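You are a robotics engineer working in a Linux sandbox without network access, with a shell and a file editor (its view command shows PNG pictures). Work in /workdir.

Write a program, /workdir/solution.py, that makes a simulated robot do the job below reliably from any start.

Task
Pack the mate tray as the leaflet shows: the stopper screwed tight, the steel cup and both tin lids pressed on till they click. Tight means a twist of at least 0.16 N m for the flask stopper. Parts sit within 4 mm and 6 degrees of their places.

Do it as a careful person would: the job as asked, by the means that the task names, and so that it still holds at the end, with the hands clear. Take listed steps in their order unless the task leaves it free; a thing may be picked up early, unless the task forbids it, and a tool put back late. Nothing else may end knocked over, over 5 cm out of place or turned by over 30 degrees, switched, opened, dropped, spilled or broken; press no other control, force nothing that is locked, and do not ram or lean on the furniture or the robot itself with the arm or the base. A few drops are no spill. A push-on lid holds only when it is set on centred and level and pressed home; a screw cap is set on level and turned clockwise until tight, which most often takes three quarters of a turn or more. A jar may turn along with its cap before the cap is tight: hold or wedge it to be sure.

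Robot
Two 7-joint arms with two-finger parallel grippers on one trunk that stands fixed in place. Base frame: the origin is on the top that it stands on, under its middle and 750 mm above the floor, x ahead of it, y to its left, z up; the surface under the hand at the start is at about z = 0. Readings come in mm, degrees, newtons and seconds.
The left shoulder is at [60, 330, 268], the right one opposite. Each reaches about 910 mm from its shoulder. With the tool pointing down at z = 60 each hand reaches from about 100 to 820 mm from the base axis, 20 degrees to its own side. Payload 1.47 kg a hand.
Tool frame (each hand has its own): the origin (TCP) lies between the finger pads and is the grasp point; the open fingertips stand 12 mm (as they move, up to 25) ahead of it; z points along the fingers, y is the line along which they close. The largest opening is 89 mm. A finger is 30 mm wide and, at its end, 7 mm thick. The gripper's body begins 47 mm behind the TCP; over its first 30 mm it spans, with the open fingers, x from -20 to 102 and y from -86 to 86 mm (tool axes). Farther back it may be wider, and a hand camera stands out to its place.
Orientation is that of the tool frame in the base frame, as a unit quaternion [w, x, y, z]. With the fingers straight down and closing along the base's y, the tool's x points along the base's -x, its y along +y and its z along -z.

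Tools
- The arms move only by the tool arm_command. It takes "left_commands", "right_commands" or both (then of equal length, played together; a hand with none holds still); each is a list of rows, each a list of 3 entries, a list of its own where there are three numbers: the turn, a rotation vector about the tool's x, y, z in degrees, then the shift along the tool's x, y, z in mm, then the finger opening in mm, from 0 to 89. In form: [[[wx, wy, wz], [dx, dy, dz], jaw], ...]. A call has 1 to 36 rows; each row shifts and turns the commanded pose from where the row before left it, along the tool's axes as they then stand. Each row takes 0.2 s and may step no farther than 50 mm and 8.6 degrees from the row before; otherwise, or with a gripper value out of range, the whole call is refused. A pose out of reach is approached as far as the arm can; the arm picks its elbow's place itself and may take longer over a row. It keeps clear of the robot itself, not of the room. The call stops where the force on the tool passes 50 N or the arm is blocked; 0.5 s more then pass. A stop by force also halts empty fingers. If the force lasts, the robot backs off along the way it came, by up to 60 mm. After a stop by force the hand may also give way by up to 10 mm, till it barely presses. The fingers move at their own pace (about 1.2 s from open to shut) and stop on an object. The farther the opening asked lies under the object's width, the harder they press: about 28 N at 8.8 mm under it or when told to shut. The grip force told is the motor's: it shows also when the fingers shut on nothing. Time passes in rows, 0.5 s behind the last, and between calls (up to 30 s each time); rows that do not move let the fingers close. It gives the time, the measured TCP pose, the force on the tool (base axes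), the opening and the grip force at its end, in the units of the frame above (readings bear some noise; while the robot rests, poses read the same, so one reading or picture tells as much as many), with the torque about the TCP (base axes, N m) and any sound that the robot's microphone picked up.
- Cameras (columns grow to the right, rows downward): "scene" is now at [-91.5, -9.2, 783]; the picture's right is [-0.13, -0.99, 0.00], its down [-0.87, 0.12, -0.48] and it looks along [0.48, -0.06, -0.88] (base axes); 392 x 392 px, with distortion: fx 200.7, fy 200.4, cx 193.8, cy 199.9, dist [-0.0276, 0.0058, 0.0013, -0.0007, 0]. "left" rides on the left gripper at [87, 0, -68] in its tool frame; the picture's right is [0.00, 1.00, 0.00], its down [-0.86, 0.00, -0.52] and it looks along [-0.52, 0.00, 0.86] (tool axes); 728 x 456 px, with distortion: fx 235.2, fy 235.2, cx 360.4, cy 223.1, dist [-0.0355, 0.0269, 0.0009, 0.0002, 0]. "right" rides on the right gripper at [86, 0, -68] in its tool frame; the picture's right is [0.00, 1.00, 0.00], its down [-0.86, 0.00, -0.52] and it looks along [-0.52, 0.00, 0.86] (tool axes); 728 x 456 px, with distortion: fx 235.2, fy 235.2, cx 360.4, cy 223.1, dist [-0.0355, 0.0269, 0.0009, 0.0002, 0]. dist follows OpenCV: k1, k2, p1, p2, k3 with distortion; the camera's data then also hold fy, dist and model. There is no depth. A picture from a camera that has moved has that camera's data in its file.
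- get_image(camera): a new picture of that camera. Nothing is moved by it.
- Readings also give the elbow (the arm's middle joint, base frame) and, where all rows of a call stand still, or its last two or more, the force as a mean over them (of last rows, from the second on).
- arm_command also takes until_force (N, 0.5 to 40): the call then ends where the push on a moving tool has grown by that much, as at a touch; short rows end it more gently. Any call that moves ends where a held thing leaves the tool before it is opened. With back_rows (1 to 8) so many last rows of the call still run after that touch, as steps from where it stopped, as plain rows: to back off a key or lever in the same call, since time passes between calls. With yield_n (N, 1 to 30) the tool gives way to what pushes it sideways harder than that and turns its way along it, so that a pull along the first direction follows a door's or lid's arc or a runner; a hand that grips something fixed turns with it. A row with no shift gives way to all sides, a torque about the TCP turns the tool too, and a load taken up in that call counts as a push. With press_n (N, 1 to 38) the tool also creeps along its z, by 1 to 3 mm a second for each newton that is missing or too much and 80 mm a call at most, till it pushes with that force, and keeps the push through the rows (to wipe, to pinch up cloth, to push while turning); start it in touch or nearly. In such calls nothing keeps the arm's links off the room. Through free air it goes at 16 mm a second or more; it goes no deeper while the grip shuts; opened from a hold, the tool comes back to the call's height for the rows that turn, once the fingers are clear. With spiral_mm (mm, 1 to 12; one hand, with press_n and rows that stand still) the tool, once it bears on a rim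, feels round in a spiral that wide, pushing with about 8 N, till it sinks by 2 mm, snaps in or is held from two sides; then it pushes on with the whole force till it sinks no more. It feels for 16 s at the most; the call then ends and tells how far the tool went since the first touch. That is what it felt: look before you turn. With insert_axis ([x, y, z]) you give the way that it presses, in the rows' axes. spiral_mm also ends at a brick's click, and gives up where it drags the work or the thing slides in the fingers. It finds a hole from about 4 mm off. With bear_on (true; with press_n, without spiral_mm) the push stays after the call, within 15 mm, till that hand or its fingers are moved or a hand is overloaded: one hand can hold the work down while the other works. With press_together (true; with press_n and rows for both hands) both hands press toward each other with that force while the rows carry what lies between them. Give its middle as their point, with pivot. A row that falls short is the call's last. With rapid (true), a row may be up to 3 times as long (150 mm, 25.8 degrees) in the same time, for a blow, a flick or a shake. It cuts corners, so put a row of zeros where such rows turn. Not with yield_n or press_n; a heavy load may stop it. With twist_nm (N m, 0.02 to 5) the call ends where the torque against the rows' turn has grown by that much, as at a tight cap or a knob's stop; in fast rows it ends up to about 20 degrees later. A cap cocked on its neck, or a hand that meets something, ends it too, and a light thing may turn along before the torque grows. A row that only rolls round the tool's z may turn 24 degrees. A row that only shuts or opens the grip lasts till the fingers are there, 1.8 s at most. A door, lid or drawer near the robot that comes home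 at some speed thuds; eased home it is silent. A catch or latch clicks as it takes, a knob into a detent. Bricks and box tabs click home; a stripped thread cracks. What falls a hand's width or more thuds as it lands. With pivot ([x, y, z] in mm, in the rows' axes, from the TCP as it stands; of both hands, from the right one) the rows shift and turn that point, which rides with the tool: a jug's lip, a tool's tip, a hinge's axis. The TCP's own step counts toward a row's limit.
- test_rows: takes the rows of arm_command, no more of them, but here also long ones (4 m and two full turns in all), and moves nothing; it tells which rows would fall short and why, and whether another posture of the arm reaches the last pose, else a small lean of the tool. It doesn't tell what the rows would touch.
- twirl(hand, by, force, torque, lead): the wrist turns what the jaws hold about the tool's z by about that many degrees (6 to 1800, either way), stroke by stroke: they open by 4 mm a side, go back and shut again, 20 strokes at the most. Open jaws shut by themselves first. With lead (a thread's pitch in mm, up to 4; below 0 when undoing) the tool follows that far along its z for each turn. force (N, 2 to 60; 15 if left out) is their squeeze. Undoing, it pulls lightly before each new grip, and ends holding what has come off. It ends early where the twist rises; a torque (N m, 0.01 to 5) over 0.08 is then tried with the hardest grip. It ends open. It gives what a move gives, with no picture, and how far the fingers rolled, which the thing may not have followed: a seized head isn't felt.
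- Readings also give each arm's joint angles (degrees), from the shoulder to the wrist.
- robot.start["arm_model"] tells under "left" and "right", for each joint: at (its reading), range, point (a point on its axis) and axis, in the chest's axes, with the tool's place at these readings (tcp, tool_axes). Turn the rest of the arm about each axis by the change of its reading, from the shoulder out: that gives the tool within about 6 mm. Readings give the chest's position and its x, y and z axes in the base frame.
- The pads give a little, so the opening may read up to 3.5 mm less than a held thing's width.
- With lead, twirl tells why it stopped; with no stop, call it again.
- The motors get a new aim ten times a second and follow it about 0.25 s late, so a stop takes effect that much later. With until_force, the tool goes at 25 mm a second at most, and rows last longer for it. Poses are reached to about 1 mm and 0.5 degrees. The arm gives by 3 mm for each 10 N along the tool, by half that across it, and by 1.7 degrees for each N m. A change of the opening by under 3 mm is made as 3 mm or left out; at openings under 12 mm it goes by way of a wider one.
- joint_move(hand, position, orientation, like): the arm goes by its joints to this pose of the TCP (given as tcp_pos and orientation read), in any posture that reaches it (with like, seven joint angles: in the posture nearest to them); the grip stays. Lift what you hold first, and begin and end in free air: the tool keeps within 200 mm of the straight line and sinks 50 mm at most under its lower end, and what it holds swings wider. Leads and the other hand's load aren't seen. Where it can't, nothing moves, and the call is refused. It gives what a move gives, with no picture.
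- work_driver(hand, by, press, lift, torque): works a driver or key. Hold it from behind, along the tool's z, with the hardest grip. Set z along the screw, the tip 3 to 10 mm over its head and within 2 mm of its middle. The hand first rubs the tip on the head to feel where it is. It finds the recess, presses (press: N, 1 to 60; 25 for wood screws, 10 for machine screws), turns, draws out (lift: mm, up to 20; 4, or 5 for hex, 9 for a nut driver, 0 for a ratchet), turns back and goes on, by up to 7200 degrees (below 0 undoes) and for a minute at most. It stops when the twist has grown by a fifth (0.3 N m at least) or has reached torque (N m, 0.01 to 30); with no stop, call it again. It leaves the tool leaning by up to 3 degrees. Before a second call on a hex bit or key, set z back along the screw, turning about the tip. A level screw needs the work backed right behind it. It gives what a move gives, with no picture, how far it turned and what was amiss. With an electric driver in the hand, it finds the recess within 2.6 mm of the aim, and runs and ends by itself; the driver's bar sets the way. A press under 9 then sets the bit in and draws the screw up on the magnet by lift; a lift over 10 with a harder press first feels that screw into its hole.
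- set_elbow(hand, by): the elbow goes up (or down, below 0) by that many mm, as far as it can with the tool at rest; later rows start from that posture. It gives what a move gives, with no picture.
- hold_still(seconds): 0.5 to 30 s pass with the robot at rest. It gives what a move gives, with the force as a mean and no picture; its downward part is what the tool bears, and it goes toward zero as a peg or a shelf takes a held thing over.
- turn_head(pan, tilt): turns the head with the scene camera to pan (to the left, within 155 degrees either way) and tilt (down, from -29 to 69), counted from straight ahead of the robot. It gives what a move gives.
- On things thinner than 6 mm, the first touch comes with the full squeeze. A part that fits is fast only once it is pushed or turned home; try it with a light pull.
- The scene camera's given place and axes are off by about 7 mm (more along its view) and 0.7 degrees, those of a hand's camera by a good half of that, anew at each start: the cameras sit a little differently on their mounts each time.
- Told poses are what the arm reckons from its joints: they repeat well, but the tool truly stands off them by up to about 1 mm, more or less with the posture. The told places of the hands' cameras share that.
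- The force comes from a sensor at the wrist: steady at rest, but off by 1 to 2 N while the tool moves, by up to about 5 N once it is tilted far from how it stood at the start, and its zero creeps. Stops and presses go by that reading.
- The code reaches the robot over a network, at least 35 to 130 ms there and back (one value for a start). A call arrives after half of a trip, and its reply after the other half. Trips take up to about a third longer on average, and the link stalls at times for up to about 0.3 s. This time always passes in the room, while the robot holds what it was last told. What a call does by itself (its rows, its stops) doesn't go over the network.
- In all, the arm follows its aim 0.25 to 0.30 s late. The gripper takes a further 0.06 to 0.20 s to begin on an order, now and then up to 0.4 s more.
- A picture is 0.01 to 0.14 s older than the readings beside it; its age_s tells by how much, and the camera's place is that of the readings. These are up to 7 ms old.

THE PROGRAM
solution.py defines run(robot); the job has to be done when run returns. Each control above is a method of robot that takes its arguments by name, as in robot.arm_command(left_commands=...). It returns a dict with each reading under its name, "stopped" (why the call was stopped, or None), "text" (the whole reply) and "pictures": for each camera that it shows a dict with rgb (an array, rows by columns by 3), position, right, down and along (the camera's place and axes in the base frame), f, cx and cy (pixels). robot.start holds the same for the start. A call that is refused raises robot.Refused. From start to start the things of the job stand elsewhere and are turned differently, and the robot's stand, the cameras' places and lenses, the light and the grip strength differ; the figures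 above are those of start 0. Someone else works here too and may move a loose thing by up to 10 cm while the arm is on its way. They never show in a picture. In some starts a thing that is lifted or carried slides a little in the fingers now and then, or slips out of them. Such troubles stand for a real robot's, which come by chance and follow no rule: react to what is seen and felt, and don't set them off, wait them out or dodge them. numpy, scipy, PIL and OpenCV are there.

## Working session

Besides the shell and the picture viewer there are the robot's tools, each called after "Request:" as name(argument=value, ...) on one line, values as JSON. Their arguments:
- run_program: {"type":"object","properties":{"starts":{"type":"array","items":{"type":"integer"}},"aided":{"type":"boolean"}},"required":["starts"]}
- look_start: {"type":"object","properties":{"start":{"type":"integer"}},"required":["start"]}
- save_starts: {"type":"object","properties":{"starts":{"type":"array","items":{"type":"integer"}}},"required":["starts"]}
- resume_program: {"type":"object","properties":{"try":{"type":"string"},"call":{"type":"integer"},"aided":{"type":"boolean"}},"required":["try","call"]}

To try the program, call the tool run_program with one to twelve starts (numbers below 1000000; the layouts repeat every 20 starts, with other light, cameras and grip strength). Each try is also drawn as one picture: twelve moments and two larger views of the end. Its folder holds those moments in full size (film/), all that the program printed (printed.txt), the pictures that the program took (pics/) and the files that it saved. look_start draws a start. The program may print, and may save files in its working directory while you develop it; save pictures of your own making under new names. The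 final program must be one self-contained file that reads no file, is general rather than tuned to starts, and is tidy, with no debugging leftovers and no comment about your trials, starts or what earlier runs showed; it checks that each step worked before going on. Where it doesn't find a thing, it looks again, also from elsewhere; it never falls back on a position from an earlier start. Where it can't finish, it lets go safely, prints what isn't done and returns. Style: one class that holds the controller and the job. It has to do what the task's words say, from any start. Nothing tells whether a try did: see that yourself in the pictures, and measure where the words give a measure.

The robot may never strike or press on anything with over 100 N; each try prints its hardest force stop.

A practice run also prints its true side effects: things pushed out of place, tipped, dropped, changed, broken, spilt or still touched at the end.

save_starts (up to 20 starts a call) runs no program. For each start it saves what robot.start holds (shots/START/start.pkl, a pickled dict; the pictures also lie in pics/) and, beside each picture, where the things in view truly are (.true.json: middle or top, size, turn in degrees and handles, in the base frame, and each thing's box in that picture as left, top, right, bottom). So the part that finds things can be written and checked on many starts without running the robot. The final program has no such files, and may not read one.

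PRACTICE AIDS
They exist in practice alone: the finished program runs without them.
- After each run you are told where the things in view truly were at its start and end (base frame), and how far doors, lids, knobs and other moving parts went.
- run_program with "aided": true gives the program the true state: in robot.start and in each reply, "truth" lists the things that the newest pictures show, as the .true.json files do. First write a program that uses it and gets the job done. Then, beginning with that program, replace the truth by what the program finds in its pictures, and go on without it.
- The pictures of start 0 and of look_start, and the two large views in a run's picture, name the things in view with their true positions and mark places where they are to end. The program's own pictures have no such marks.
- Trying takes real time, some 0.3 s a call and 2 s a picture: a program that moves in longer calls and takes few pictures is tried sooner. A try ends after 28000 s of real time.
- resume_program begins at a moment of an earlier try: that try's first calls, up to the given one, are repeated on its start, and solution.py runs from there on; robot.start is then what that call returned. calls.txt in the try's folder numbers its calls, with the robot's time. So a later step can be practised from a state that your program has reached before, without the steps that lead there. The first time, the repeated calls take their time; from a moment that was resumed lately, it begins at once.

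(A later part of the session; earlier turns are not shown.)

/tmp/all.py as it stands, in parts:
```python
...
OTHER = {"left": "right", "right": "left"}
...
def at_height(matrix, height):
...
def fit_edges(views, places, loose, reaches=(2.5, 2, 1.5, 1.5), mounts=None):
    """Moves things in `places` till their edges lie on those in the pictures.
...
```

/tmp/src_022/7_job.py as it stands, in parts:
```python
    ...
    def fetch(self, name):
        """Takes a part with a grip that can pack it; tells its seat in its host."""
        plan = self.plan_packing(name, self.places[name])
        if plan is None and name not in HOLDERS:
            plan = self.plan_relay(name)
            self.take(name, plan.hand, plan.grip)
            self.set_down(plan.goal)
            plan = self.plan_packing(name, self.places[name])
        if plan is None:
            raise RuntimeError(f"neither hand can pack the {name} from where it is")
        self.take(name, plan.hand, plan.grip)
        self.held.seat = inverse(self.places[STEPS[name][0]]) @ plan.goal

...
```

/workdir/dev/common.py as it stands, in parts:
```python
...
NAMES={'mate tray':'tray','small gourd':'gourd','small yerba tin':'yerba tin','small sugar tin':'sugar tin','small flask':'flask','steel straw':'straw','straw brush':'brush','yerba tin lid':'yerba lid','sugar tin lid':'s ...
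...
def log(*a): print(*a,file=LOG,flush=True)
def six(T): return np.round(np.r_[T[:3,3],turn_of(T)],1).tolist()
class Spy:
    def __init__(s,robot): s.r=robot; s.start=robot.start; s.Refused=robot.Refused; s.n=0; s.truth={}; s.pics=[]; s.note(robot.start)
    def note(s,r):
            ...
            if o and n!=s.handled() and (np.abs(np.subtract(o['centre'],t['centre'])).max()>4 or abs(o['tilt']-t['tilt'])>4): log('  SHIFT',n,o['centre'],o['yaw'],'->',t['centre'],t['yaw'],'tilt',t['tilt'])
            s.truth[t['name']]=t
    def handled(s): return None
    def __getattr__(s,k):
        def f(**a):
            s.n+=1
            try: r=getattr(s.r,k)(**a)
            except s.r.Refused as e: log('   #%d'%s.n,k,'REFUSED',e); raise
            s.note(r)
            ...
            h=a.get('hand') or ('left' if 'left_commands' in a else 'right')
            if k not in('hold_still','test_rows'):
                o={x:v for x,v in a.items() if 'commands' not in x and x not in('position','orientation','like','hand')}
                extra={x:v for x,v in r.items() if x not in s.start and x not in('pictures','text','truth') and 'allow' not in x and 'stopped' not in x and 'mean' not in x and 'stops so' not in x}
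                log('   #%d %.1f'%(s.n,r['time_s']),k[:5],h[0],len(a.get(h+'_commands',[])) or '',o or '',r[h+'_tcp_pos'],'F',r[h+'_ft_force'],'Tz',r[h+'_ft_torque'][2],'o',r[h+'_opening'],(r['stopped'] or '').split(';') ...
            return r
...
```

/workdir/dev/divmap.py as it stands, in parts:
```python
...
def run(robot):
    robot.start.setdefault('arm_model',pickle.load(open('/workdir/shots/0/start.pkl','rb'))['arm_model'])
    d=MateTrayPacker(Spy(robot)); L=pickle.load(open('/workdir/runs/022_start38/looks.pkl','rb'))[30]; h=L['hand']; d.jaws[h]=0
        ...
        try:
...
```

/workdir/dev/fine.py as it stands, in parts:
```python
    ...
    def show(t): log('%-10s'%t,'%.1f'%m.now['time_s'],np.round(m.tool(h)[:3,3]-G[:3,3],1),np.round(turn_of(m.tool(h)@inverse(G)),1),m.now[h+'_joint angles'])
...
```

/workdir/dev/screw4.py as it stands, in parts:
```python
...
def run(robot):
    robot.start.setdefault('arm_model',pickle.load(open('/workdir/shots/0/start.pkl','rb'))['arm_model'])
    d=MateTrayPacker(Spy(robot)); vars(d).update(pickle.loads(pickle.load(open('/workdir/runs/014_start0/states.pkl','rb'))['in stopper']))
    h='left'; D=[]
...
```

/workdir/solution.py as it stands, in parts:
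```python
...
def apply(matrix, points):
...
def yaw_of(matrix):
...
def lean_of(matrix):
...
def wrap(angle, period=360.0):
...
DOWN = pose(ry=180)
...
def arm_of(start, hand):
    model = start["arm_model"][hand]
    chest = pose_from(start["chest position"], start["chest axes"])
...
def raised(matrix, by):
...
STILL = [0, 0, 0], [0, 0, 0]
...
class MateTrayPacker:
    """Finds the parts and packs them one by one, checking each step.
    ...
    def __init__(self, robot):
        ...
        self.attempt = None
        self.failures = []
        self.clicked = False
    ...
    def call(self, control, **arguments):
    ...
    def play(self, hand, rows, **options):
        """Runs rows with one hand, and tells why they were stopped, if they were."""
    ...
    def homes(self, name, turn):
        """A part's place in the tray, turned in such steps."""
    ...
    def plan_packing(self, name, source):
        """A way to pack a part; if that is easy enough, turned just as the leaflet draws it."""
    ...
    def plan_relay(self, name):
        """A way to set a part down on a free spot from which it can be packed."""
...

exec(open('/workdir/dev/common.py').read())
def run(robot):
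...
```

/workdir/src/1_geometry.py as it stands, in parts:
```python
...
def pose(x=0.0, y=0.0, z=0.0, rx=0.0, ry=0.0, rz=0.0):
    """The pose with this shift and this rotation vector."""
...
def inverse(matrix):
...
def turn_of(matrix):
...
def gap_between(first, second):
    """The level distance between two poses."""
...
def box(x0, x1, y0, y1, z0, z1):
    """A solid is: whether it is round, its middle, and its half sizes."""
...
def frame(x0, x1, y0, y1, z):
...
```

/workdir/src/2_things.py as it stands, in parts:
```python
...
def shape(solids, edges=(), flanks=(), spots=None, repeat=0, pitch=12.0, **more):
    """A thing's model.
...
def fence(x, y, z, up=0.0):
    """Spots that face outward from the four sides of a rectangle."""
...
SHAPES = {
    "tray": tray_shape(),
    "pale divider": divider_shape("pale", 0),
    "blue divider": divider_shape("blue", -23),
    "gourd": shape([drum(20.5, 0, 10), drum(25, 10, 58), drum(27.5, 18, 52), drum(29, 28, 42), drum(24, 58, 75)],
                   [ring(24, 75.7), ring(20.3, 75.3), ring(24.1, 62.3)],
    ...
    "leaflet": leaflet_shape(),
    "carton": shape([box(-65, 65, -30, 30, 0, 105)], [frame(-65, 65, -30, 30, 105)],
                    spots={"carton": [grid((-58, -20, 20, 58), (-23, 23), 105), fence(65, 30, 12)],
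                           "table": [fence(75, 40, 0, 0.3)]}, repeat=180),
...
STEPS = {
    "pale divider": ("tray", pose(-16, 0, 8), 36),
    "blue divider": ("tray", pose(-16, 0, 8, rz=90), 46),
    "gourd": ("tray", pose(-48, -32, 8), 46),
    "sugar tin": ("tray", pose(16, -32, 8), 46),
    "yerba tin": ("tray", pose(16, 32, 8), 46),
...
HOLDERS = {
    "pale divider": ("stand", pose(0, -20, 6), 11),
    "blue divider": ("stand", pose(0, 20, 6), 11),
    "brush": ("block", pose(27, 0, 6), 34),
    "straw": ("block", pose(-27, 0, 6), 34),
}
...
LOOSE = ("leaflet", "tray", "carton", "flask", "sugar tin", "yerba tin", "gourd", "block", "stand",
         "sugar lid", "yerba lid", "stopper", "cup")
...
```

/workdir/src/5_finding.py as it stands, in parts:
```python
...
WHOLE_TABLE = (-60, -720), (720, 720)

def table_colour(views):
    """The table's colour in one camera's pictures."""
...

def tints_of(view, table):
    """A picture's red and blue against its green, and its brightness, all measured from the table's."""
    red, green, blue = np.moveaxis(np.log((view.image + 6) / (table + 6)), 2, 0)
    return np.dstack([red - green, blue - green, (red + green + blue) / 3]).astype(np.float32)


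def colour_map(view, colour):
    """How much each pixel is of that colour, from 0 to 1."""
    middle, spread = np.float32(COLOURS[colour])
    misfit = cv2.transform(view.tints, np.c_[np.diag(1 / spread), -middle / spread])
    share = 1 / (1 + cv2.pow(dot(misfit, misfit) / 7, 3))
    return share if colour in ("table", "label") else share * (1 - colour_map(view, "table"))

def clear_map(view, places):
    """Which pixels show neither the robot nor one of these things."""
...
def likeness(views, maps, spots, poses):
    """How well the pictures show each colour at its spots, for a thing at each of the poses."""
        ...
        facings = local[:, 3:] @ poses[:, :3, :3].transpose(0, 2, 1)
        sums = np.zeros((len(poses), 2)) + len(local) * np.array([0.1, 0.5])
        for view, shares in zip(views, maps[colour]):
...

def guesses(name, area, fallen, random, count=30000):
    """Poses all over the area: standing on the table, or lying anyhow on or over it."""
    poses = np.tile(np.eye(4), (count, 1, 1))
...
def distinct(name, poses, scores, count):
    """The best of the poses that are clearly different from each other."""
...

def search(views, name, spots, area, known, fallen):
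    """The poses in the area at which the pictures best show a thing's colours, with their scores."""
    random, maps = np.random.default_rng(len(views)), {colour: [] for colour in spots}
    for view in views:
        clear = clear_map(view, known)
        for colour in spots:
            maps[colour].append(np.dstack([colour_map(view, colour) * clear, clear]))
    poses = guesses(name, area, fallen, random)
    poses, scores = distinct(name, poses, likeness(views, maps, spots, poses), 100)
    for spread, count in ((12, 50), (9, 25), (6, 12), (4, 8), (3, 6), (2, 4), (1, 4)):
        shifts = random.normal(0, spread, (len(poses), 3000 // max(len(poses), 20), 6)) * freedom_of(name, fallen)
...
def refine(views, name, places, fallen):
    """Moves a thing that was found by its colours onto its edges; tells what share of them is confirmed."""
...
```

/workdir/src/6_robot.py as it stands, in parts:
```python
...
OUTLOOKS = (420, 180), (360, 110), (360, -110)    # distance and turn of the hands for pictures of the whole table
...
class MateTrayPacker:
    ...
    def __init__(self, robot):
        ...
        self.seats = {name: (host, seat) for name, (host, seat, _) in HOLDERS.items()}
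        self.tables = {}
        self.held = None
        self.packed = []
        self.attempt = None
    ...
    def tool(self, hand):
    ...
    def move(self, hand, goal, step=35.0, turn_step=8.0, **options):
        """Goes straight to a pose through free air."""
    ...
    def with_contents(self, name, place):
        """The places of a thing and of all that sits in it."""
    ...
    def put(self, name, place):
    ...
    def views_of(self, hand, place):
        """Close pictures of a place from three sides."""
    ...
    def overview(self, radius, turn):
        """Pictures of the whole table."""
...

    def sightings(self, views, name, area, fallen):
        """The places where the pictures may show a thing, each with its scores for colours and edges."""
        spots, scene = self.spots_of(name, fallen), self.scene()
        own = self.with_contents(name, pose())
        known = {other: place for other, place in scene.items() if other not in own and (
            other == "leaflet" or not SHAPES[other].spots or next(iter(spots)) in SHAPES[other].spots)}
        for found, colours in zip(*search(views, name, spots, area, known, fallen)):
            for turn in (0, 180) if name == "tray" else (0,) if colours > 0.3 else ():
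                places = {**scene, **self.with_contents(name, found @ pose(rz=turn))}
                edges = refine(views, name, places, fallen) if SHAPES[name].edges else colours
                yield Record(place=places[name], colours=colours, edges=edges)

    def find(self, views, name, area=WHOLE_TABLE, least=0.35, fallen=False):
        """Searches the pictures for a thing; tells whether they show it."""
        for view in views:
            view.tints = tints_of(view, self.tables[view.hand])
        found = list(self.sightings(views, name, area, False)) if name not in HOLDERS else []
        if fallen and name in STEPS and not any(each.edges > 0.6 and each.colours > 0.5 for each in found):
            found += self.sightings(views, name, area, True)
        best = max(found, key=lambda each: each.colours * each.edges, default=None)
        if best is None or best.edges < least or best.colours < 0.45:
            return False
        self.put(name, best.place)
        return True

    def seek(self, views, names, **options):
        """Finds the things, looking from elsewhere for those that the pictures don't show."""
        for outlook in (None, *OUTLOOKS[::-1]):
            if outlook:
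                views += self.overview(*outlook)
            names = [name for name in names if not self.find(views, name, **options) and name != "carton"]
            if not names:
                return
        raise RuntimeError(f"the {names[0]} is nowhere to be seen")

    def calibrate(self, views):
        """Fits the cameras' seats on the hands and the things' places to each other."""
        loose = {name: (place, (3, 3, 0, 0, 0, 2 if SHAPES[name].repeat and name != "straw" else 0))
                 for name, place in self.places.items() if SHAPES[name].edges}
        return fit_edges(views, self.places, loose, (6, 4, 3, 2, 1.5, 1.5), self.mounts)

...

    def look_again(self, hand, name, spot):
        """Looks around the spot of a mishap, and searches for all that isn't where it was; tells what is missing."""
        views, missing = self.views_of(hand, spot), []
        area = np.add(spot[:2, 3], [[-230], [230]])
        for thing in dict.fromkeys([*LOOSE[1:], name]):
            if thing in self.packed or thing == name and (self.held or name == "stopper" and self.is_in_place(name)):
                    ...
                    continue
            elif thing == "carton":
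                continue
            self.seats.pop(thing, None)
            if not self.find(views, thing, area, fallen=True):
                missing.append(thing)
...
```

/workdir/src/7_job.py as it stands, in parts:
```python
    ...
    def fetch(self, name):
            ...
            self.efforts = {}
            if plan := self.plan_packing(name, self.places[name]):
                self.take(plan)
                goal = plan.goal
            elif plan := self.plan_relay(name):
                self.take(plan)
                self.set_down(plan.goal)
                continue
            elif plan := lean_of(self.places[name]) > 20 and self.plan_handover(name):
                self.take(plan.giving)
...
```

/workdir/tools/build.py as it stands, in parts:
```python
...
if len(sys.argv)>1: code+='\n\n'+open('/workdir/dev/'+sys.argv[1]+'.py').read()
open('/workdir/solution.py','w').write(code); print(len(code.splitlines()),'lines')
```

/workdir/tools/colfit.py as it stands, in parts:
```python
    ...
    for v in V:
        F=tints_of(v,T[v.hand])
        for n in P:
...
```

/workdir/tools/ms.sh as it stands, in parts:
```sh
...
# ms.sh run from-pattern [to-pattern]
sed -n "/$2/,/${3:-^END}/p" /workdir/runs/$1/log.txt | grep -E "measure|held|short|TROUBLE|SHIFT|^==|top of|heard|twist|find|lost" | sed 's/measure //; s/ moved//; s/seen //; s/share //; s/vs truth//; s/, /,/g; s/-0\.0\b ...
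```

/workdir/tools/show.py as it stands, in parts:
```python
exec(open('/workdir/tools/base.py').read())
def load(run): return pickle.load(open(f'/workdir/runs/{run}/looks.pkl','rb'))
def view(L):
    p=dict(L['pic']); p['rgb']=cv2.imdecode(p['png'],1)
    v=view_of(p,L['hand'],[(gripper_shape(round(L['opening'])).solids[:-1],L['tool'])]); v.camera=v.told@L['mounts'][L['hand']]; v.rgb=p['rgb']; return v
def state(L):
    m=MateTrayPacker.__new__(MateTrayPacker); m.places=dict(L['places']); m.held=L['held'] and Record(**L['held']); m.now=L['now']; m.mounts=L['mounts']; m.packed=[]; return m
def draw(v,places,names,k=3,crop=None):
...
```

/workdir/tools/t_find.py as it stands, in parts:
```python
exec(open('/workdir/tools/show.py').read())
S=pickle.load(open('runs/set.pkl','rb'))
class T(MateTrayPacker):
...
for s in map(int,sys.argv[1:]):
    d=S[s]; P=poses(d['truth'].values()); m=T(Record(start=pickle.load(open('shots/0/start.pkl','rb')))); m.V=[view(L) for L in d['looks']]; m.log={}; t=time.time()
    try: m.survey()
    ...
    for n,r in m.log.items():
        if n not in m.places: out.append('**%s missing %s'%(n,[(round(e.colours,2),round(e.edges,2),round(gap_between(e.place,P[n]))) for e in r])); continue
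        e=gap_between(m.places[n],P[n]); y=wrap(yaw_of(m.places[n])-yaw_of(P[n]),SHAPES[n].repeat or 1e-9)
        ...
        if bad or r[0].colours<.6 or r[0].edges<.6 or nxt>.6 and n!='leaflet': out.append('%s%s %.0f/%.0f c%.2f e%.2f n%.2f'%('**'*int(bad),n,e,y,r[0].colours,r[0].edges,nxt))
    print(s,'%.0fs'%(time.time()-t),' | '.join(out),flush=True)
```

```bash
cd /workdir; python - <<'E'
p='src/5_finding.py'; s=open(p).read()
s=s.replace('''def tints_of(view, table):
    """A picture's red and blue against its green, and its brightness, all measured from the table's."""
    red, green, blue = np.moveaxis(np.log((view.image + 6) / (table + 6)), 2, 0)
    return np.dstack([red - green, blue - green, (red + green + blue) / 3]).astype(np.float32)


def colour_map(view, colour):''','''def tints_of(image, table):
    """A picture's red and blue against its green, and its brightness, all measured from the table's."""
    return cv2.transform(np.log((image + 6) / (table + 6)), np.array([[1, -1, 0], [0, -1, 1], [1 / 3, 1 / 3, 1 / 3]]))


def colour_map(tints, colour):''')
s=s.replace('cv2.transform(view.tints,','cv2.transform(tints,').replace('(1 - colour_map(view, "table"))','(1 - colour_map(tints, "table"))')
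s=s.replace('''def search(views, name, spots, area, known, fallen):''','''def search(views, tables, name, spots, area, known, fallen):''')
s=s.replace('''        clear = clear_map(view, known)
        for colour in spots:
            maps[colour].append(np.dstack([colour_map(view, colour) * clear, clear]))
    poses = guesses(name, area, fallen, random)
    poses, scores = distinct(name, poses, likeness(views, maps, spots, poses), 100)
''','''        tints, clear = tints_of(view.image, tables[view.hand]), 255 * clear_map(view, known)
        for colour in spots:
            maps[colour].append(np.uint8(np.dstack([colour_map(tints, colour) * clear, clear])))
    batches = [guesses(name, area, fallen, random) for _ in range(30)]
    scores = np.concatenate([likeness(views, maps, spots, poses) for poses in batches])
    poses, scores = distinct(name, np.vstack(batches), scores, 100)
''')
s=s.replace('count=30000','count=1000').replace('len(local) * np.array([0.1, 0.5])','len(local) * np.array([25, 125])')
s=s.replace('''    """Poses all over the area: standing on the table, or lying anyhow on or over it."""''','''    """Random poses in the area: standing on the table, or lying anyhow on or over it."""''')
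open(p,'w').write(s)
p='src/6_robot.py'; s=open(p).read()
s=s.replace('''        for view in views:
            view.tints = tints_of(view, self.tables[view.hand])
''','').replace('search(views, name, spots, area, known, fallen)','search(views, self.tables, name, spots, area, known, fallen)')
open(p,'w').write(s)
p='tools/colfit.py'; s=open(p).read(); open(p,'w').write(s.replace('tints_of(v,','tints_of(v.image,'))
E
sed -i 's/if bad or r\[0\].colours<.6 or r\[0\].edges<.6 or nxt>.6 and n!=.leaflet.:/if bad or r[0].colours<.62 or r[0].edges<(.45 if n!="carton" else .3) or nxt>(.6 if n!="tray" else .76) and n not in("leaflet","carton"):/' tools/t_find.py
export OMP_NUM_THREADS=1; python tools/t_find.py 20 21 22 23 24 25 26 27 28 29 41 42 >/tmp/f1 & python tools/t_find.py 30 31 32 33 34 35 36 37 38 39 43 46 > /tmp/f2; wait; cat /tmp/f1 /tmp/f2
```

```text
20 46s **carton missing [(np.float64(0.69), np.float64(0.34), 8), (np.float64(0.65), np.float64(0.32), 45), (np.float64(0.59), np.float64(0.31), 44), (np.float64(0.6), np.float64(0.14), 29)]
21 46s sugar tin 1/-0 c0.74 e0.44 n0.00
22 48s stand 1/-0 c0.61 e0.62 n0.00
23 46s 
24 50s 
25 50s 
26 47s yerba tin 0/-0 c0.65 e0.44 n0.00
27 46s carton 2/-0 c0.60 e0.55 n0.76
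28 46s 
29 FAIL second overview
29 44s **tray 3/-0 c0.74 e0.55 n0.80 | **carton missing [(np.float64(0.73), np.float64(0.28), 13), (np.float64(0.65), np.float64(0.2), 39), (np.float64(0.63), np.float64(0.2), 50), (np.float64(0.66), np.float64(0.19), 26)] | **flask missing [(np.float64(0.83), np.float64(0.35), 4), (np.float64(0.57), np.float64(0.35), 4), (np.float64(0.53), np.float64(0.35), 4), (np.float64(0.52), np.float64(0.35), 4)] | **sugar tin 4/0 c0.79 e0.41 n0.00 | **yerba tin 4/-1 c0.81 e0.42 n0.00 | **gourd 4/0 c0.72 e0.38 n0.00 | **block missing [(np.float64(0.79), np.float64(0.31), 4), (np.float64(0.6), np.float64(0.34), 4), (np.float64(0.48), np.float64(0.31), 6), (np.float64(0.48), np.float64(0.13), 22)] | **stand missing [(np.float64(0.67), np.float64(0.31), 1), (np.float64(0.6), np.float64(0.32), 6), (np.float64(0.58), np.float64(0.32), 6), (np.float64(0.54), np.float64(0.32), 5)] | **sugar lid 3/0 c0.75 e0.61 n0.00 | **yerba lid 6/-0 c0.69 e0.44 n0.00 | stopper 2/-0 c0.78 e0.36 n0.40 | **cup missing [(np.float64(0.8), np.float64(0.22), 5), (np.float64(0.7), np.float64(0.23), 4), (np.float64(0.67), np.float64(0.23), 5), (np.float64(0.65), np.float64(0.22), 5)]
41 45s **carton missing [(np.float64(0.71), np.float64(0.35), 6), (np.float64(0.66), np.float64(0.26), 42), (np.float64(0.65), np.float64(0.2), 45), (np.float64(0.63), np.float64(0.13), 20)] | flask 1/0 c0.72 e0.44 n0.00 | sugar tin 2/1 c0.73 e0.43 n0.00 | yerba tin 2/0 c0.74 e0.42 n0.00 | stand 1/-0 c0.77 e0.37 n0.00
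42 51s stand 1/-0 c0.62 e0.65 n0.00
30 45s **carton missing [(np.float64(0.64), np.float64(0.26), 15), (np.float64(0.6), np.float64(0.27), 15), (np.float64(0.62), np.float64(0.23), 22), (np.float64(0.6), np.float64(0.17), 36)] | flask 0/0 c0.78 e0.38 n0.00 | sugar tin 1/-2 c0.75 e0.42 n0.00 | yerba tin 1/-0 c0.74 e0.41 n0.00 | gourd 1/0 c0.65 e0.38 n0.00 | stand 1/-0 c0.68 e0.37 n0.00 | yerba lid 1/-0 c0.63 e0.42 n0.00 | cup 1/0 c0.86 e0.41 n0.00
31 47s 
32 48s 
33 45s **sugar tin 4/-1 c0.71 e0.49 n0.00 | **sugar lid 3/-0 c0.86 e0.79 n0.00 | **cup 3/0 c0.85 e0.68 n0.00
34 48s **sugar tin 3/2 c0.67 e0.55 n0.00
35 48s carton 1/-0 c0.59 e0.39 n0.92
36 FAIL second overview
36 44s **tray 5/0 c0.70 e0.45 n0.77 | **carton missing [(np.float64(0.62), np.float64(0.24), 5), (np.float64(0.72), np.float64(0.2), 6), (np.float64(0.65), np.float64(0.13), 47), (np.float64(0.6), np.float64(0.1), 22)] | **flask missing [(np.float64(0.7), np.float64(0.31), 6), (np.float64(0.53), np.float64(0.31), 6), (np.float64(0.51), np.float64(0.31), 6), (np.float64(0.6), np.float64(0.14), 28)] | sugar tin 2/3 c0.81 e0.35 n0.00 | **yerba tin missing [(np.float64(0.78), np.float64(0.29), 3), (np.float64(0.64), np.float64(0.28), 3), (np.float64(0.57), np.float64(0.28), 4), (np.float64(0.58), np.float64(0.27), 4)] | **gourd missing [(np.float64(0.76), np.float64(0.31), 5), (np.float64(0.6), np.float64(0.31), 5), (np.float64(0.55), np.float64(0.32), 5), (np.float64(0.54), np.float64(0.32), 5)] | **block 5/-0 c0.71 e0.55 n0.16 | **stand missing [(np.float64(0.66), np.float64(0.25), 6), (np.float64(0.57), np.float64(0.25), 6), (np.float64(0.54), np.float64(0.25), 18), (np.float64(0.59), np.float64(0.22), 5)] | **sugar lid 4/-0 c0.85 e0.42 n0.00 | **yerba lid missing [(np.float64(0.83), np.float64(0.33), 4), (np.float64(0.76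), np.float64(0.23), 433), (np.float64(0.69), np.float64(0.24), 433), (np.float64(0.62), np.float64(0.23), 433)] | **stopper missing [(np.float64(0.75), np.float64(0.31), 6), (np.float64(0.41), np.float64(0.46), 456), (np.float64(0.4), np.float64(0.47), 457), (np.float64(0.41), np.float64(0.11), 841)] | **cup 6/-0 c0.75 e0.37 n0.26
37 46s **sugar tin 3/0 c0.82 e0.48 n0.00 | **yerba tin 3/1 c0.84 e0.61 n0.00 | **yerba lid 3/-0 c0.88 e0.78 n0.00
38 44s flask 1/-0 c0.62 e0.54 n0.00
39 47s stand 1/-0 c0.61 e0.50 n0.00
43 52s **carton missing [(np.float64(0.65), np.float64(0.35), 51), (np.float64(0.75), np.float64(0.29), 14), (np.float64(0.65), np.float64(0.26), 40), (np.float64(0.64), np.float64(0.26), 19)] | flask 1/0 c0.81 e0.41 n0.00 | yerba tin 1/-0 c0.83 e0.38 n0.00 | gourd 1/0 c0.79 e0.44 n0.00 | stand 1/0 c0.73 e0.37 n0.00 | sugar lid 2/0 c0.88 e0.40 n0.00 | yerba lid 1/0 c0.90 e0.39 n0.00 | stopper 1/-0 c0.80 e0.36 n0.30
46 48s 
```

```bash
cd /workdir; python - <<'E'
p='src/2_things.py'; s=open(p).read()
s=s.replace('''shape([box(-65, 65, -30, 30, 0, 105)], [frame(-65, 65, -30, 30, 105)],''','''shape([box(-65, 65, -30, 30, 0, 105)],''')
open(p,'w').write(s)
p='src/5_finding.py'; s=open(p).read()
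s=s.replace('''    batches = [guesses(name, area, fallen, random) for _ in range(30)]''','''    count = 30 if fallen else 2 + int(np.prod(np.diff(area, axis=0)) / 40000)
    batches = [guesses(name, area, fallen, random) for _ in range(count)]''')
s=s.replace('''def table_colour(views):''','''def area_around(place, reach):
    return np.add(place[:2, 3], [[-reach], [reach]])


def table_colour(views):''')
open(p,'w').write(s)
p='src/6_robot.py'; s=open(p).read()
a=s.index('    def sightings('); b=s.index('    def look_again')
s=s[:a]+'''    def sightings(self, views, name, area, fallen):
        """The places where the pictures may show a thing, each with its scores for colours and edges."""
        spots, scene, own = self.spots_of(name, fallen), self.scene(), self.with_contents(name, pose())
        known = {other: place for other, place in scene.items() if other not in own and (
            other == "leaflet" or not SHAPES[other].spots or next(iter(spots)) in SHAPES[other].spots)}
        poses, scores = search(views, self.tables, name, spots, area, known, fallen)
        for found, colours in zip(poses, scores):
            if not (self.calibrated and SHAPES[name].edges):
                yield Record(place=found, colours=colours, edges=1.0)
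            elif colours > max(0.75 * scores[0], 0.4):
                for turn in (0, 180) if name == "tray" else (0,):
                    places = {**scene, **self.with_contents(name, found @ pose(rz=turn))}
                    edges = refine(views, name, places, fallen)
                    yield Record(place=places[name], colours=colours, edges=edges)

    def find(self, views, name, area=WHOLE_TABLE, fallen=False):
        """Searches the pictures for a thing; tells whether they show it."""
        found = list(self.sightings(views, name, area, False)) if name not in HOLDERS else []
        if fallen and name in STEPS and not any(each.edges > 0.6 and each.colours > 0.5 for each in found):
            found += self.sightings(views, name, area, True)
        best = max(found, key=lambda each: each.colours * each.edges, default=None)
        if best is None or best.edges < 0.3 or best.colours < 0.45:
            return False
        self.put(name, best.place)
        return True

    def seek(self, views, names, fallen=False):
        """Finds the things, looking from elsewhere for those that the pictures don't show."""
        for outlook in (None, *OUTLOOKS[::-1]):
            if outlook:
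                views += self.overview(*outlook)
            names = [name for name in names if not self.find(views, name, fallen=fallen) and name != "carton"]
            if not names:
                return
        raise RuntimeError(f"the {names[0]} is nowhere to be seen")

    def calibrate(self, views):
        """Fits the cameras' seats on the hands and the things' places to each other."""
        loose = {name: (place, (3, 3, 0, 0, 0, 2 if SHAPES[name].repeat and name != "straw" else 0))
                 for name, place in self.places.items() if SHAPES[name].edges}
        self.calibrated = True
        return fit_edges(views, self.places, loose, (6, 5, 4, 3, 2, 1.5, 1.5), self.mounts)

    def survey(self):
        """Finds all things on the table, first by their colours, then by their edges."""
        for hand in OTHER:
            self.move(hand, at_height(self.tool(hand), 335))
        views = self.overview(*OUTLOOKS[0])
        self.seek(views, LOOSE)
        for hand in reversed(self.arms):
            views += self.views_of(hand, self.places["tray"])
        self.calibrate(views)
        self.seek(views, [name for name in LOOSE if SHAPES[name].edges
                          and not self.find(views, name, area_around(self.places[name], 15))])
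        return self.calibrate(views)

'''+s[b:]
s=s.replace('''        area = np.add(spot[:2, 3], [[-230], [230]])
''','').replace('self.find(views, thing, area, fallen=True)','self.find(views, thing, area_around(spot, 230), fallen=True)')
s=s.replace('dict.fromkeys([*LOOSE[1:], name])','dict.fromkeys([*(each for each in LOOSE if SHAPES[each].edges), name])').replace('''            elif thing == "carton":
                continue
''','')
s=s.replace('''        self.tables = {}
''','''        self.tables = {}
        self.calibrated = False
''')
open(p,'w').write(s)
p='tools/t_find.py'; s=open(p).read()
s=s.replace("[(round(e.colours,2),round(e.edges,2),round(gap_between(e.place,P[n]))) for e in r]","['%.2f %.2f %d'%(e.colours,e.edges,gap_between(e.place,P[n])) for e in r[:2]]")
s=s.replace("print(s,'%.0fs'%(time.time()-t),","print(s,'%.0fs'%(time.time()-t),'dm',[round(float(np.abs(np.r_[(D:=inverse(d['mounts'][h])@m.mounts[h])[:3,3],5*turn_of(D)]).max()),1) for h in OTHER],")
open(p,'w').write(s)
E
export OMP_NUM_THREADS=1; python tools/t_find.py 20 21 22 23 24 25 26 27 28 29 41 42 >/tmp/f1 & python tools/t_find.py 30 31 32 33 34 35 36 37 38 39 43 46 > /tmp/f2; wait; cat /tmp/f1 /tmp/f2 | cut -c1-330
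```

```text
20 44s dm [0.2, 0.2] **carton 9/6 c0.66 e1.00 n0.94
21 41s dm [0.1, 0.1] 
22 39s dm [0.2, 0.1] stand 1/-0 c0.61 e0.64 n0.00
23 43s dm [0.2, 0.1] 
24 47s dm [0.2, 0.1] **carton 7/5 c0.63 e1.00 n0.90
25 43s dm [0.2, 0.2] 
26 40s dm [0.2, 0.1] 
27 40s dm [0.2, 0.1] 
28 41s dm [0.2, 0.1] 
29 40s dm [0.1, 0.1] 
41 38s dm [0.2, 0.0] 
42 38s dm [0.0, 0.1] stand 1/-0 c0.62 e0.65 n0.00
30 43s dm [0.1, 0.2] 
31 43s dm [0.2, 0.3] 
32 45s dm [0.1, 0.1] 
33 43s dm [0.2, 0.2] **carton 1/5 c0.74 e1.00 n0.91 | **sugar tin 4/-1 c0.71 e0.53 n0.00 | **sugar lid 3/-0 c0.86 e0.81 n0.00 | **cup 3/0 c0.85 e0.65 n0.00
34 44s dm [0.3, 0.1] **carton 45/-83 c0.59 e1.00 n1.00 | **sugar tin 3/1 c0.67 e0.56 n0.00 | gourd 1/-0 c0.69 e0.44 n0.00
35 42s dm [0.1, 0.1] **carton 1/5 c0.54 e1.00 n0.96
36 41s dm [0.3, 0.3] 
37 40s dm [0.3, 0.2] **sugar tin 3/0 c0.83 e0.52 n0.00 | **yerba tin 3/1 c0.84 e0.62 n0.00 | **yerba lid 3/-0 c0.88 e0.79 n0.00
38 41s dm [0.0, 0.2] **carton 12/4 c0.57 e1.00 n0.97 | flask 1/-0 c0.61 e0.64 n0.00
39 40s dm [0.2, 0.1] **carton 6/5 c0.55 e1.00 n0.97 | stand 1/-0 c0.62 e0.49 n0.00
43 38s dm [0.1, 0.1] 
46 39s dm [0.2, 0.1] 
```

```bash
cd /workdir; python - <<'E'
p='src/2_things.py'; s=open(p).read()
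s=s.replace("105), fence(65, 30, 12)],","105), fence(65, 30, 12), fence(65, 30, 92)],")
open(p,'w').write(s)
p='dev/common.py'; s=open(p).read()
s=s.replace('''            s.truth[t['name']]=t
''','''            s.truth[t['name']]=t
            if n==s.handled():
                h=s.hand(); w,x,y,z=r[h+'_orientation']; loc=Rotation.from_quat([x,y,z,w]).inv().apply(np.subtract(t['centre'],r[h+'_tcp_pos']))
                if s.inhand and s.inhand[:2]==(n,h) and np.abs(loc-s.inhand[2]).max()>2.5: log('  SLIDE',n,np.round(loc-s.inhand[2],1),'tilt',t['tilt'],'call',s.n)
                if not s.inhand or s.inhand[:2]!=(n,h) or np.abs(loc-s.inhand[2]).max()>2.5: s.inhand=n,h,loc
        if not s.handled(): s.inhand=None
''').replace("s.pics=[]; s.note","s.pics=[]; s.inhand=None; s.note")
open(p,'w').write(s)
E
cat > dev/aided.py <<'E'
exec(open('/workdir/dev/common.py').read())
BACK={v:k for k,v in NAMES.items()}
class Dev(MateTrayPacker):
    def vs(s,name,T):
        t=s.robot.truth.get(BACK.get(name,name))
        if not t: return None
        if t['tilt']>3: return np.round(apply(T,SHAPES[name].middle)-t['centre'],1).tolist(),'tilt %.0f/%.0f'%(lean_of(T),t['tilt'])
        P=poses([t])[name]; return np.round(T[:3,3]-P[:3,3],1).tolist(),round(wrap(yaw_of(T)-yaw_of(P),SHAPES[name].repeat or 1e-9))
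    def look(s,hand):
        v=super().look(hand); p=dict(s.robot.pics.pop()); p['png']=cv2.imencode('.png',p.pop('rgb'))[1]
        pickle.dump(dict(pic=p,hand=hand,tool=s.tool(hand),opening=s.now[hand+'_opening'],places=dict(s.places),seats=dict(s.seats),tables=dict(s.tables),held=s.held and dict(vars(s.held)),mounts=dict(s.mounts),truth=dict(s.robot.truth),step=s.step,packed=list(s.packed),now={k:v for k,v in s.now.items() if k not in('pictures','text','truth')}),s.looks); s.looks.flush(); s.nl+=1
        return v
    def measure(s,views,name,*a):
        r=super().measure(views,name,*a)
        log('  measure',name,'look',s.nl-1,'moved',six(inverse(s.places[name])@r[0]),'seen %d share %.2f'%r[1:],'vs truth',s.vs(name,r[0])); return r
    def sightings(s,views,name,area,fallen):
        r=list(super().sightings(views,name,area,fallen))
        if s.step!='survey': log('  find',name,'fallen' if fallen else 'standing','look',s.nl-1,[('%.2f %.2f'%(e.colours,e.edges),s.vs(name,e.place)) for e in r])
        return r
    def fit_held(s,view,slack):
        r=super().fit_held(view,slack); P=pose(z=12)
        log('  held%d'%slack,s.held.name,'look',s.nl-1,'moved',six(inverse(P)@r[0]@inverse(s.held.pose)@P),'seen %d share %.2f'%r[1:],'vs truth',s.vs(s.held.name,s.tool(s.held.hand)@r[0])); return r
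    def sink(s,home,depth):
        r=super().sink(home,depth); log('  short by %.1f'%(s.tool(s.held.hand)[2,3]-home[2,3]),s.held.name,r,s.now[s.held.hand+'_ft_torque']); return r
    def take(s,plan):
        log('  PLAN',plan.name,plan.hand,'cost %.1f'%plan.cost,'lean %.0f'%lean_of(s.places[plan.name]@inverse(plan.pose)@DOWN),'grip %.0f'%lean_of(plan.pose@DOWN),np.round(s.places[plan.name][:3,3])); super().take(plan)
        if plan.name in s.drops: s.drop(plan.hand,*s.drops.pop(plan.name))
    def drop(s,hand,rise,tilt):
        log('DROP',s.held.name,rise,tilt); s.move(hand,raised(s.aims[hand],rise)@pose(ry=tilt)); s.play(hand,[[*STILL,min(s.held.width+12,89)]]); s.call('hold_still',seconds=2.0); raise RuntimeError('test drop')
    def touch_top(s,h,n):
        r=super().touch_top(h,n); log('  top of',n,'%.1f'%r); return r
    def report(s,t): log('TROUBLE',s.step,t); print(s.step,':',str(t)[:90])
    def keep(s,tag):
        log('KEEP',tag,'call',s.robot.n); s.states[tag]=pickle.dumps({k:v for k,v in vars(s).items() if k in('places','mounts','jaws','held','packed','arms','aims','seats','tables','calibrated','attempt','failures','clicked')}); pickle.dump(s.states,open('states.pkl','wb'))
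    def pack(s,name):
        if name in s.packed: return True
        if STOP and list(STEPS).index(name)>list(STEPS).index(STOP): raise Exception('stop')
        s.step=name; log('==',name,s.now['time_s']); s.keep(name); return super().pack(name)
    def recover(s,name):
        s.keep('recover%d'%s.robot.n); super().recover(name)
    def survey(s):
        if RESUME:
            vars(s).update(pickle.loads(pickle.load(open('/workdir/runs/%s/states.pkl'%RESUME[0],'rb'))[RESUME[1]]))
            if RESUME[1].startswith('recover'): s.step=[n for n in STEPS if n not in s.packed][0]; s.recover(s.step)
            return
        r=super().survey(); log({h:six(T) for h,T in s.mounts.items()}); log({n:(s.vs(n,s.places[n]),round(float(r[n][1]),2)) for n in r})
RESUME=None
STOP=None
DROPS={}
def run(robot):
    robot.start.setdefault('arm_model',pickle.load(open('/workdir/shots/0/start.pkl','rb'))['arm_model'])
    d=Dev(Spy(robot)); d.looks=open('looks.pkl','wb'); d.nl=0; d.states={}; d.step='survey'; d.robot.handled=lambda: d.held and d.held.name; d.robot.hand=lambda: d.held.hand; d.drops=dict(DROPS)
    try: d.run()
    except Exception as e:
        import traceback; log(traceback.format_exc()); print('ERR',d.step,repr(e))
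    import resource; log('END packed',len(d.packed),'cpu %.0f'%time.process_time(),'MB',resource.getrusage(0).ru_maxrss//1024)
E
python - <<'E'
p='/workdir/tools/show.py'; s=open(p).read()
s=s.replace('''def load(run): return pickle.load(open(f'/workdir/runs/{run}/looks.pkl','rb'))''','''def load(run):
    f=open(f'/workdir/runs/{run}/looks.pkl','rb'); out=[]
    while True:
        try: o=pickle.load(f)
        except Exception: return out
        out+=o if isinstance(o,list) else [o]''').replace("m.packed=[]; return m","m.packed=L['packed']; m.seats=dict(L.get('seats',{})); m.tables=L.get('tables'); m.calibrated=True; m.failures=[]; m.efforts={}; st=pickle.load(open('/workdir/shots/0/start.pkl','rb')); m.arms={h:arm_of(st,h) for h in OTHER}; return m")
open(p,'w').write(s)
p='/workdir/tools/build.py'; s=open(p).read()
s=s.replace("open('/workdir/solution.py'","for a in sys.argv[2:]: code=code.replace('\\n'+a.split('=')[0]+'=','\\n'+a+' #',1)\nopen('/workdir/solution.py'")
open(p,'w').write(s)
E
cat > tools/t_plan.py <<'E'
exec(open('/workdir/tools/show.py').read())
S=pickle.load(open('runs/set.pkl','rb'))
for s in map(int,sys.argv[1:]):
    m=MateTrayPacker(Record(start=pickle.load(open('shots/0/start.pkl','rb')))); P=poses(S[s]['truth'].values())
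    for n in LOOSE: m.put(n,P[n])
    out=[]; t=time.time()
    for n in STEPS:
        m.efforts={}; p=m.plan_packing(n,m.places[n]); tag=''; xy=tuple(m.places[n][:2,3])
        d=lambda p:'%s%s(%.0f)'%(p.hand[0],'' if lean_of(p.pose@DOWN)<1 else ' t%.0f'%lean_of(p.pose@DOWN),p.cost)
        if not p:
            r=m.plan_relay(n)
            if not r: out.append(n+' FAIL'); m.places[n]=m.homes(n,True)[0]; continue
            tag='RELAY %s@%d,%d '%(d(r),*r.goal[:2,3]); m.places[n]=r.goal; p=m.plan_packing(n,r.goal)
        m.places[n]=p.goal
        if tag or p.cost>9: out.append(n+'[%d,%d] '%xy+tag+d(p))
    print(s,'%.0fs'%(time.time()-t),'; '.join(out),flush=True)
E
export OMP_NUM_THREADS=1; python tools/t_plan.py 20 21 22 23 24 25 26 27 28 29 >/tmp/f1 & python tools/t_plan.py 30 31 32 33 34 35 36 37 38 39 > /tmp/f2; wait; cat /tmp/f1 /tmp/f2 | cut -c1-330; python tools/build.py aided
```

```text
20 33s 
21 23s sugar lid[159,-245] l(24); yerba lid[252,-312] l(10)
22 27s yerba lid[223,-289] l(14)
23 36s sugar tin[165,-412] r t25(11); brush[431,-499] r t25(11)
24 40s 
25 47s 
26 27s sugar lid[210,-486] RELAY r t15(4)@255,125 l(4)
27 46s sugar lid[118,-465] RELAY r t25(7)@455,25 l(3); yerba lid[211,-356] RELAY r t25(7)@455,25 r(3); cup[422,-306] RELAY r(0)@405,-75 l(2)
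28 43s 
29 37s sugar lid[14,-445] RELAY r t25(8)@330,0 r(4); stopper[412,-237] l(11)
30 30s sugar lid[149,-395] RELAY r t35(11)@455,175 l(3)
31 30s sugar tin[156,-276] r t25(11); stopper[211,260] r(11)
32 40s 
33 25s 
34 44s yerba lid[271,-343] l(11)
35 24s yerba lid[171,-255] l(24)
36 32s pale divider[174,252] r t25(12)
37 26s yerba tin[152,-430] r t25(11); sugar lid[556,-514] RELAY r(0)@355,-50 l(3); yerba lid[271,-384] RELAY r t15(4)@355,-50 l(3)
38 32s yerba tin[191,-370] r t25(10); sugar lid[199,-263] l(14)
39 30s pale divider[242,296] l t25(9)
1772 lines
```

```bash
cd /workdir; python - <<'E'
p='src/7_job.py'; s=open(p).read()
s=s.replace('''            if plan := self.plan_packing(name, self.places[name]):
                self.take(plan)
                goal = plan.goal
            elif plan := self.plan_relay(name):
                self.take(plan)
                self.set_down(plan.goal)
                continue
''','''            plan = self.plan_packing(name, self.places[name])
            relay = self.plan_relay(name) if plan is None or plan.cost > 12 else None
            if relay and (plan is None or relay.cost < plan.cost - 4):
                self.take(relay)
                self.set_down(relay.goal)
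                continue
            elif plan:
                self.take(plan)
                goal = plan.goal
''')
open(p,'w').write(s)
E
python tools/build.py aided; (while true; do free -m | sed -n 2p; ps aux | grep -c solution; sleep 60; done > /tmp/mem.log 2>&1 &)
```

```text
1774 lines
```

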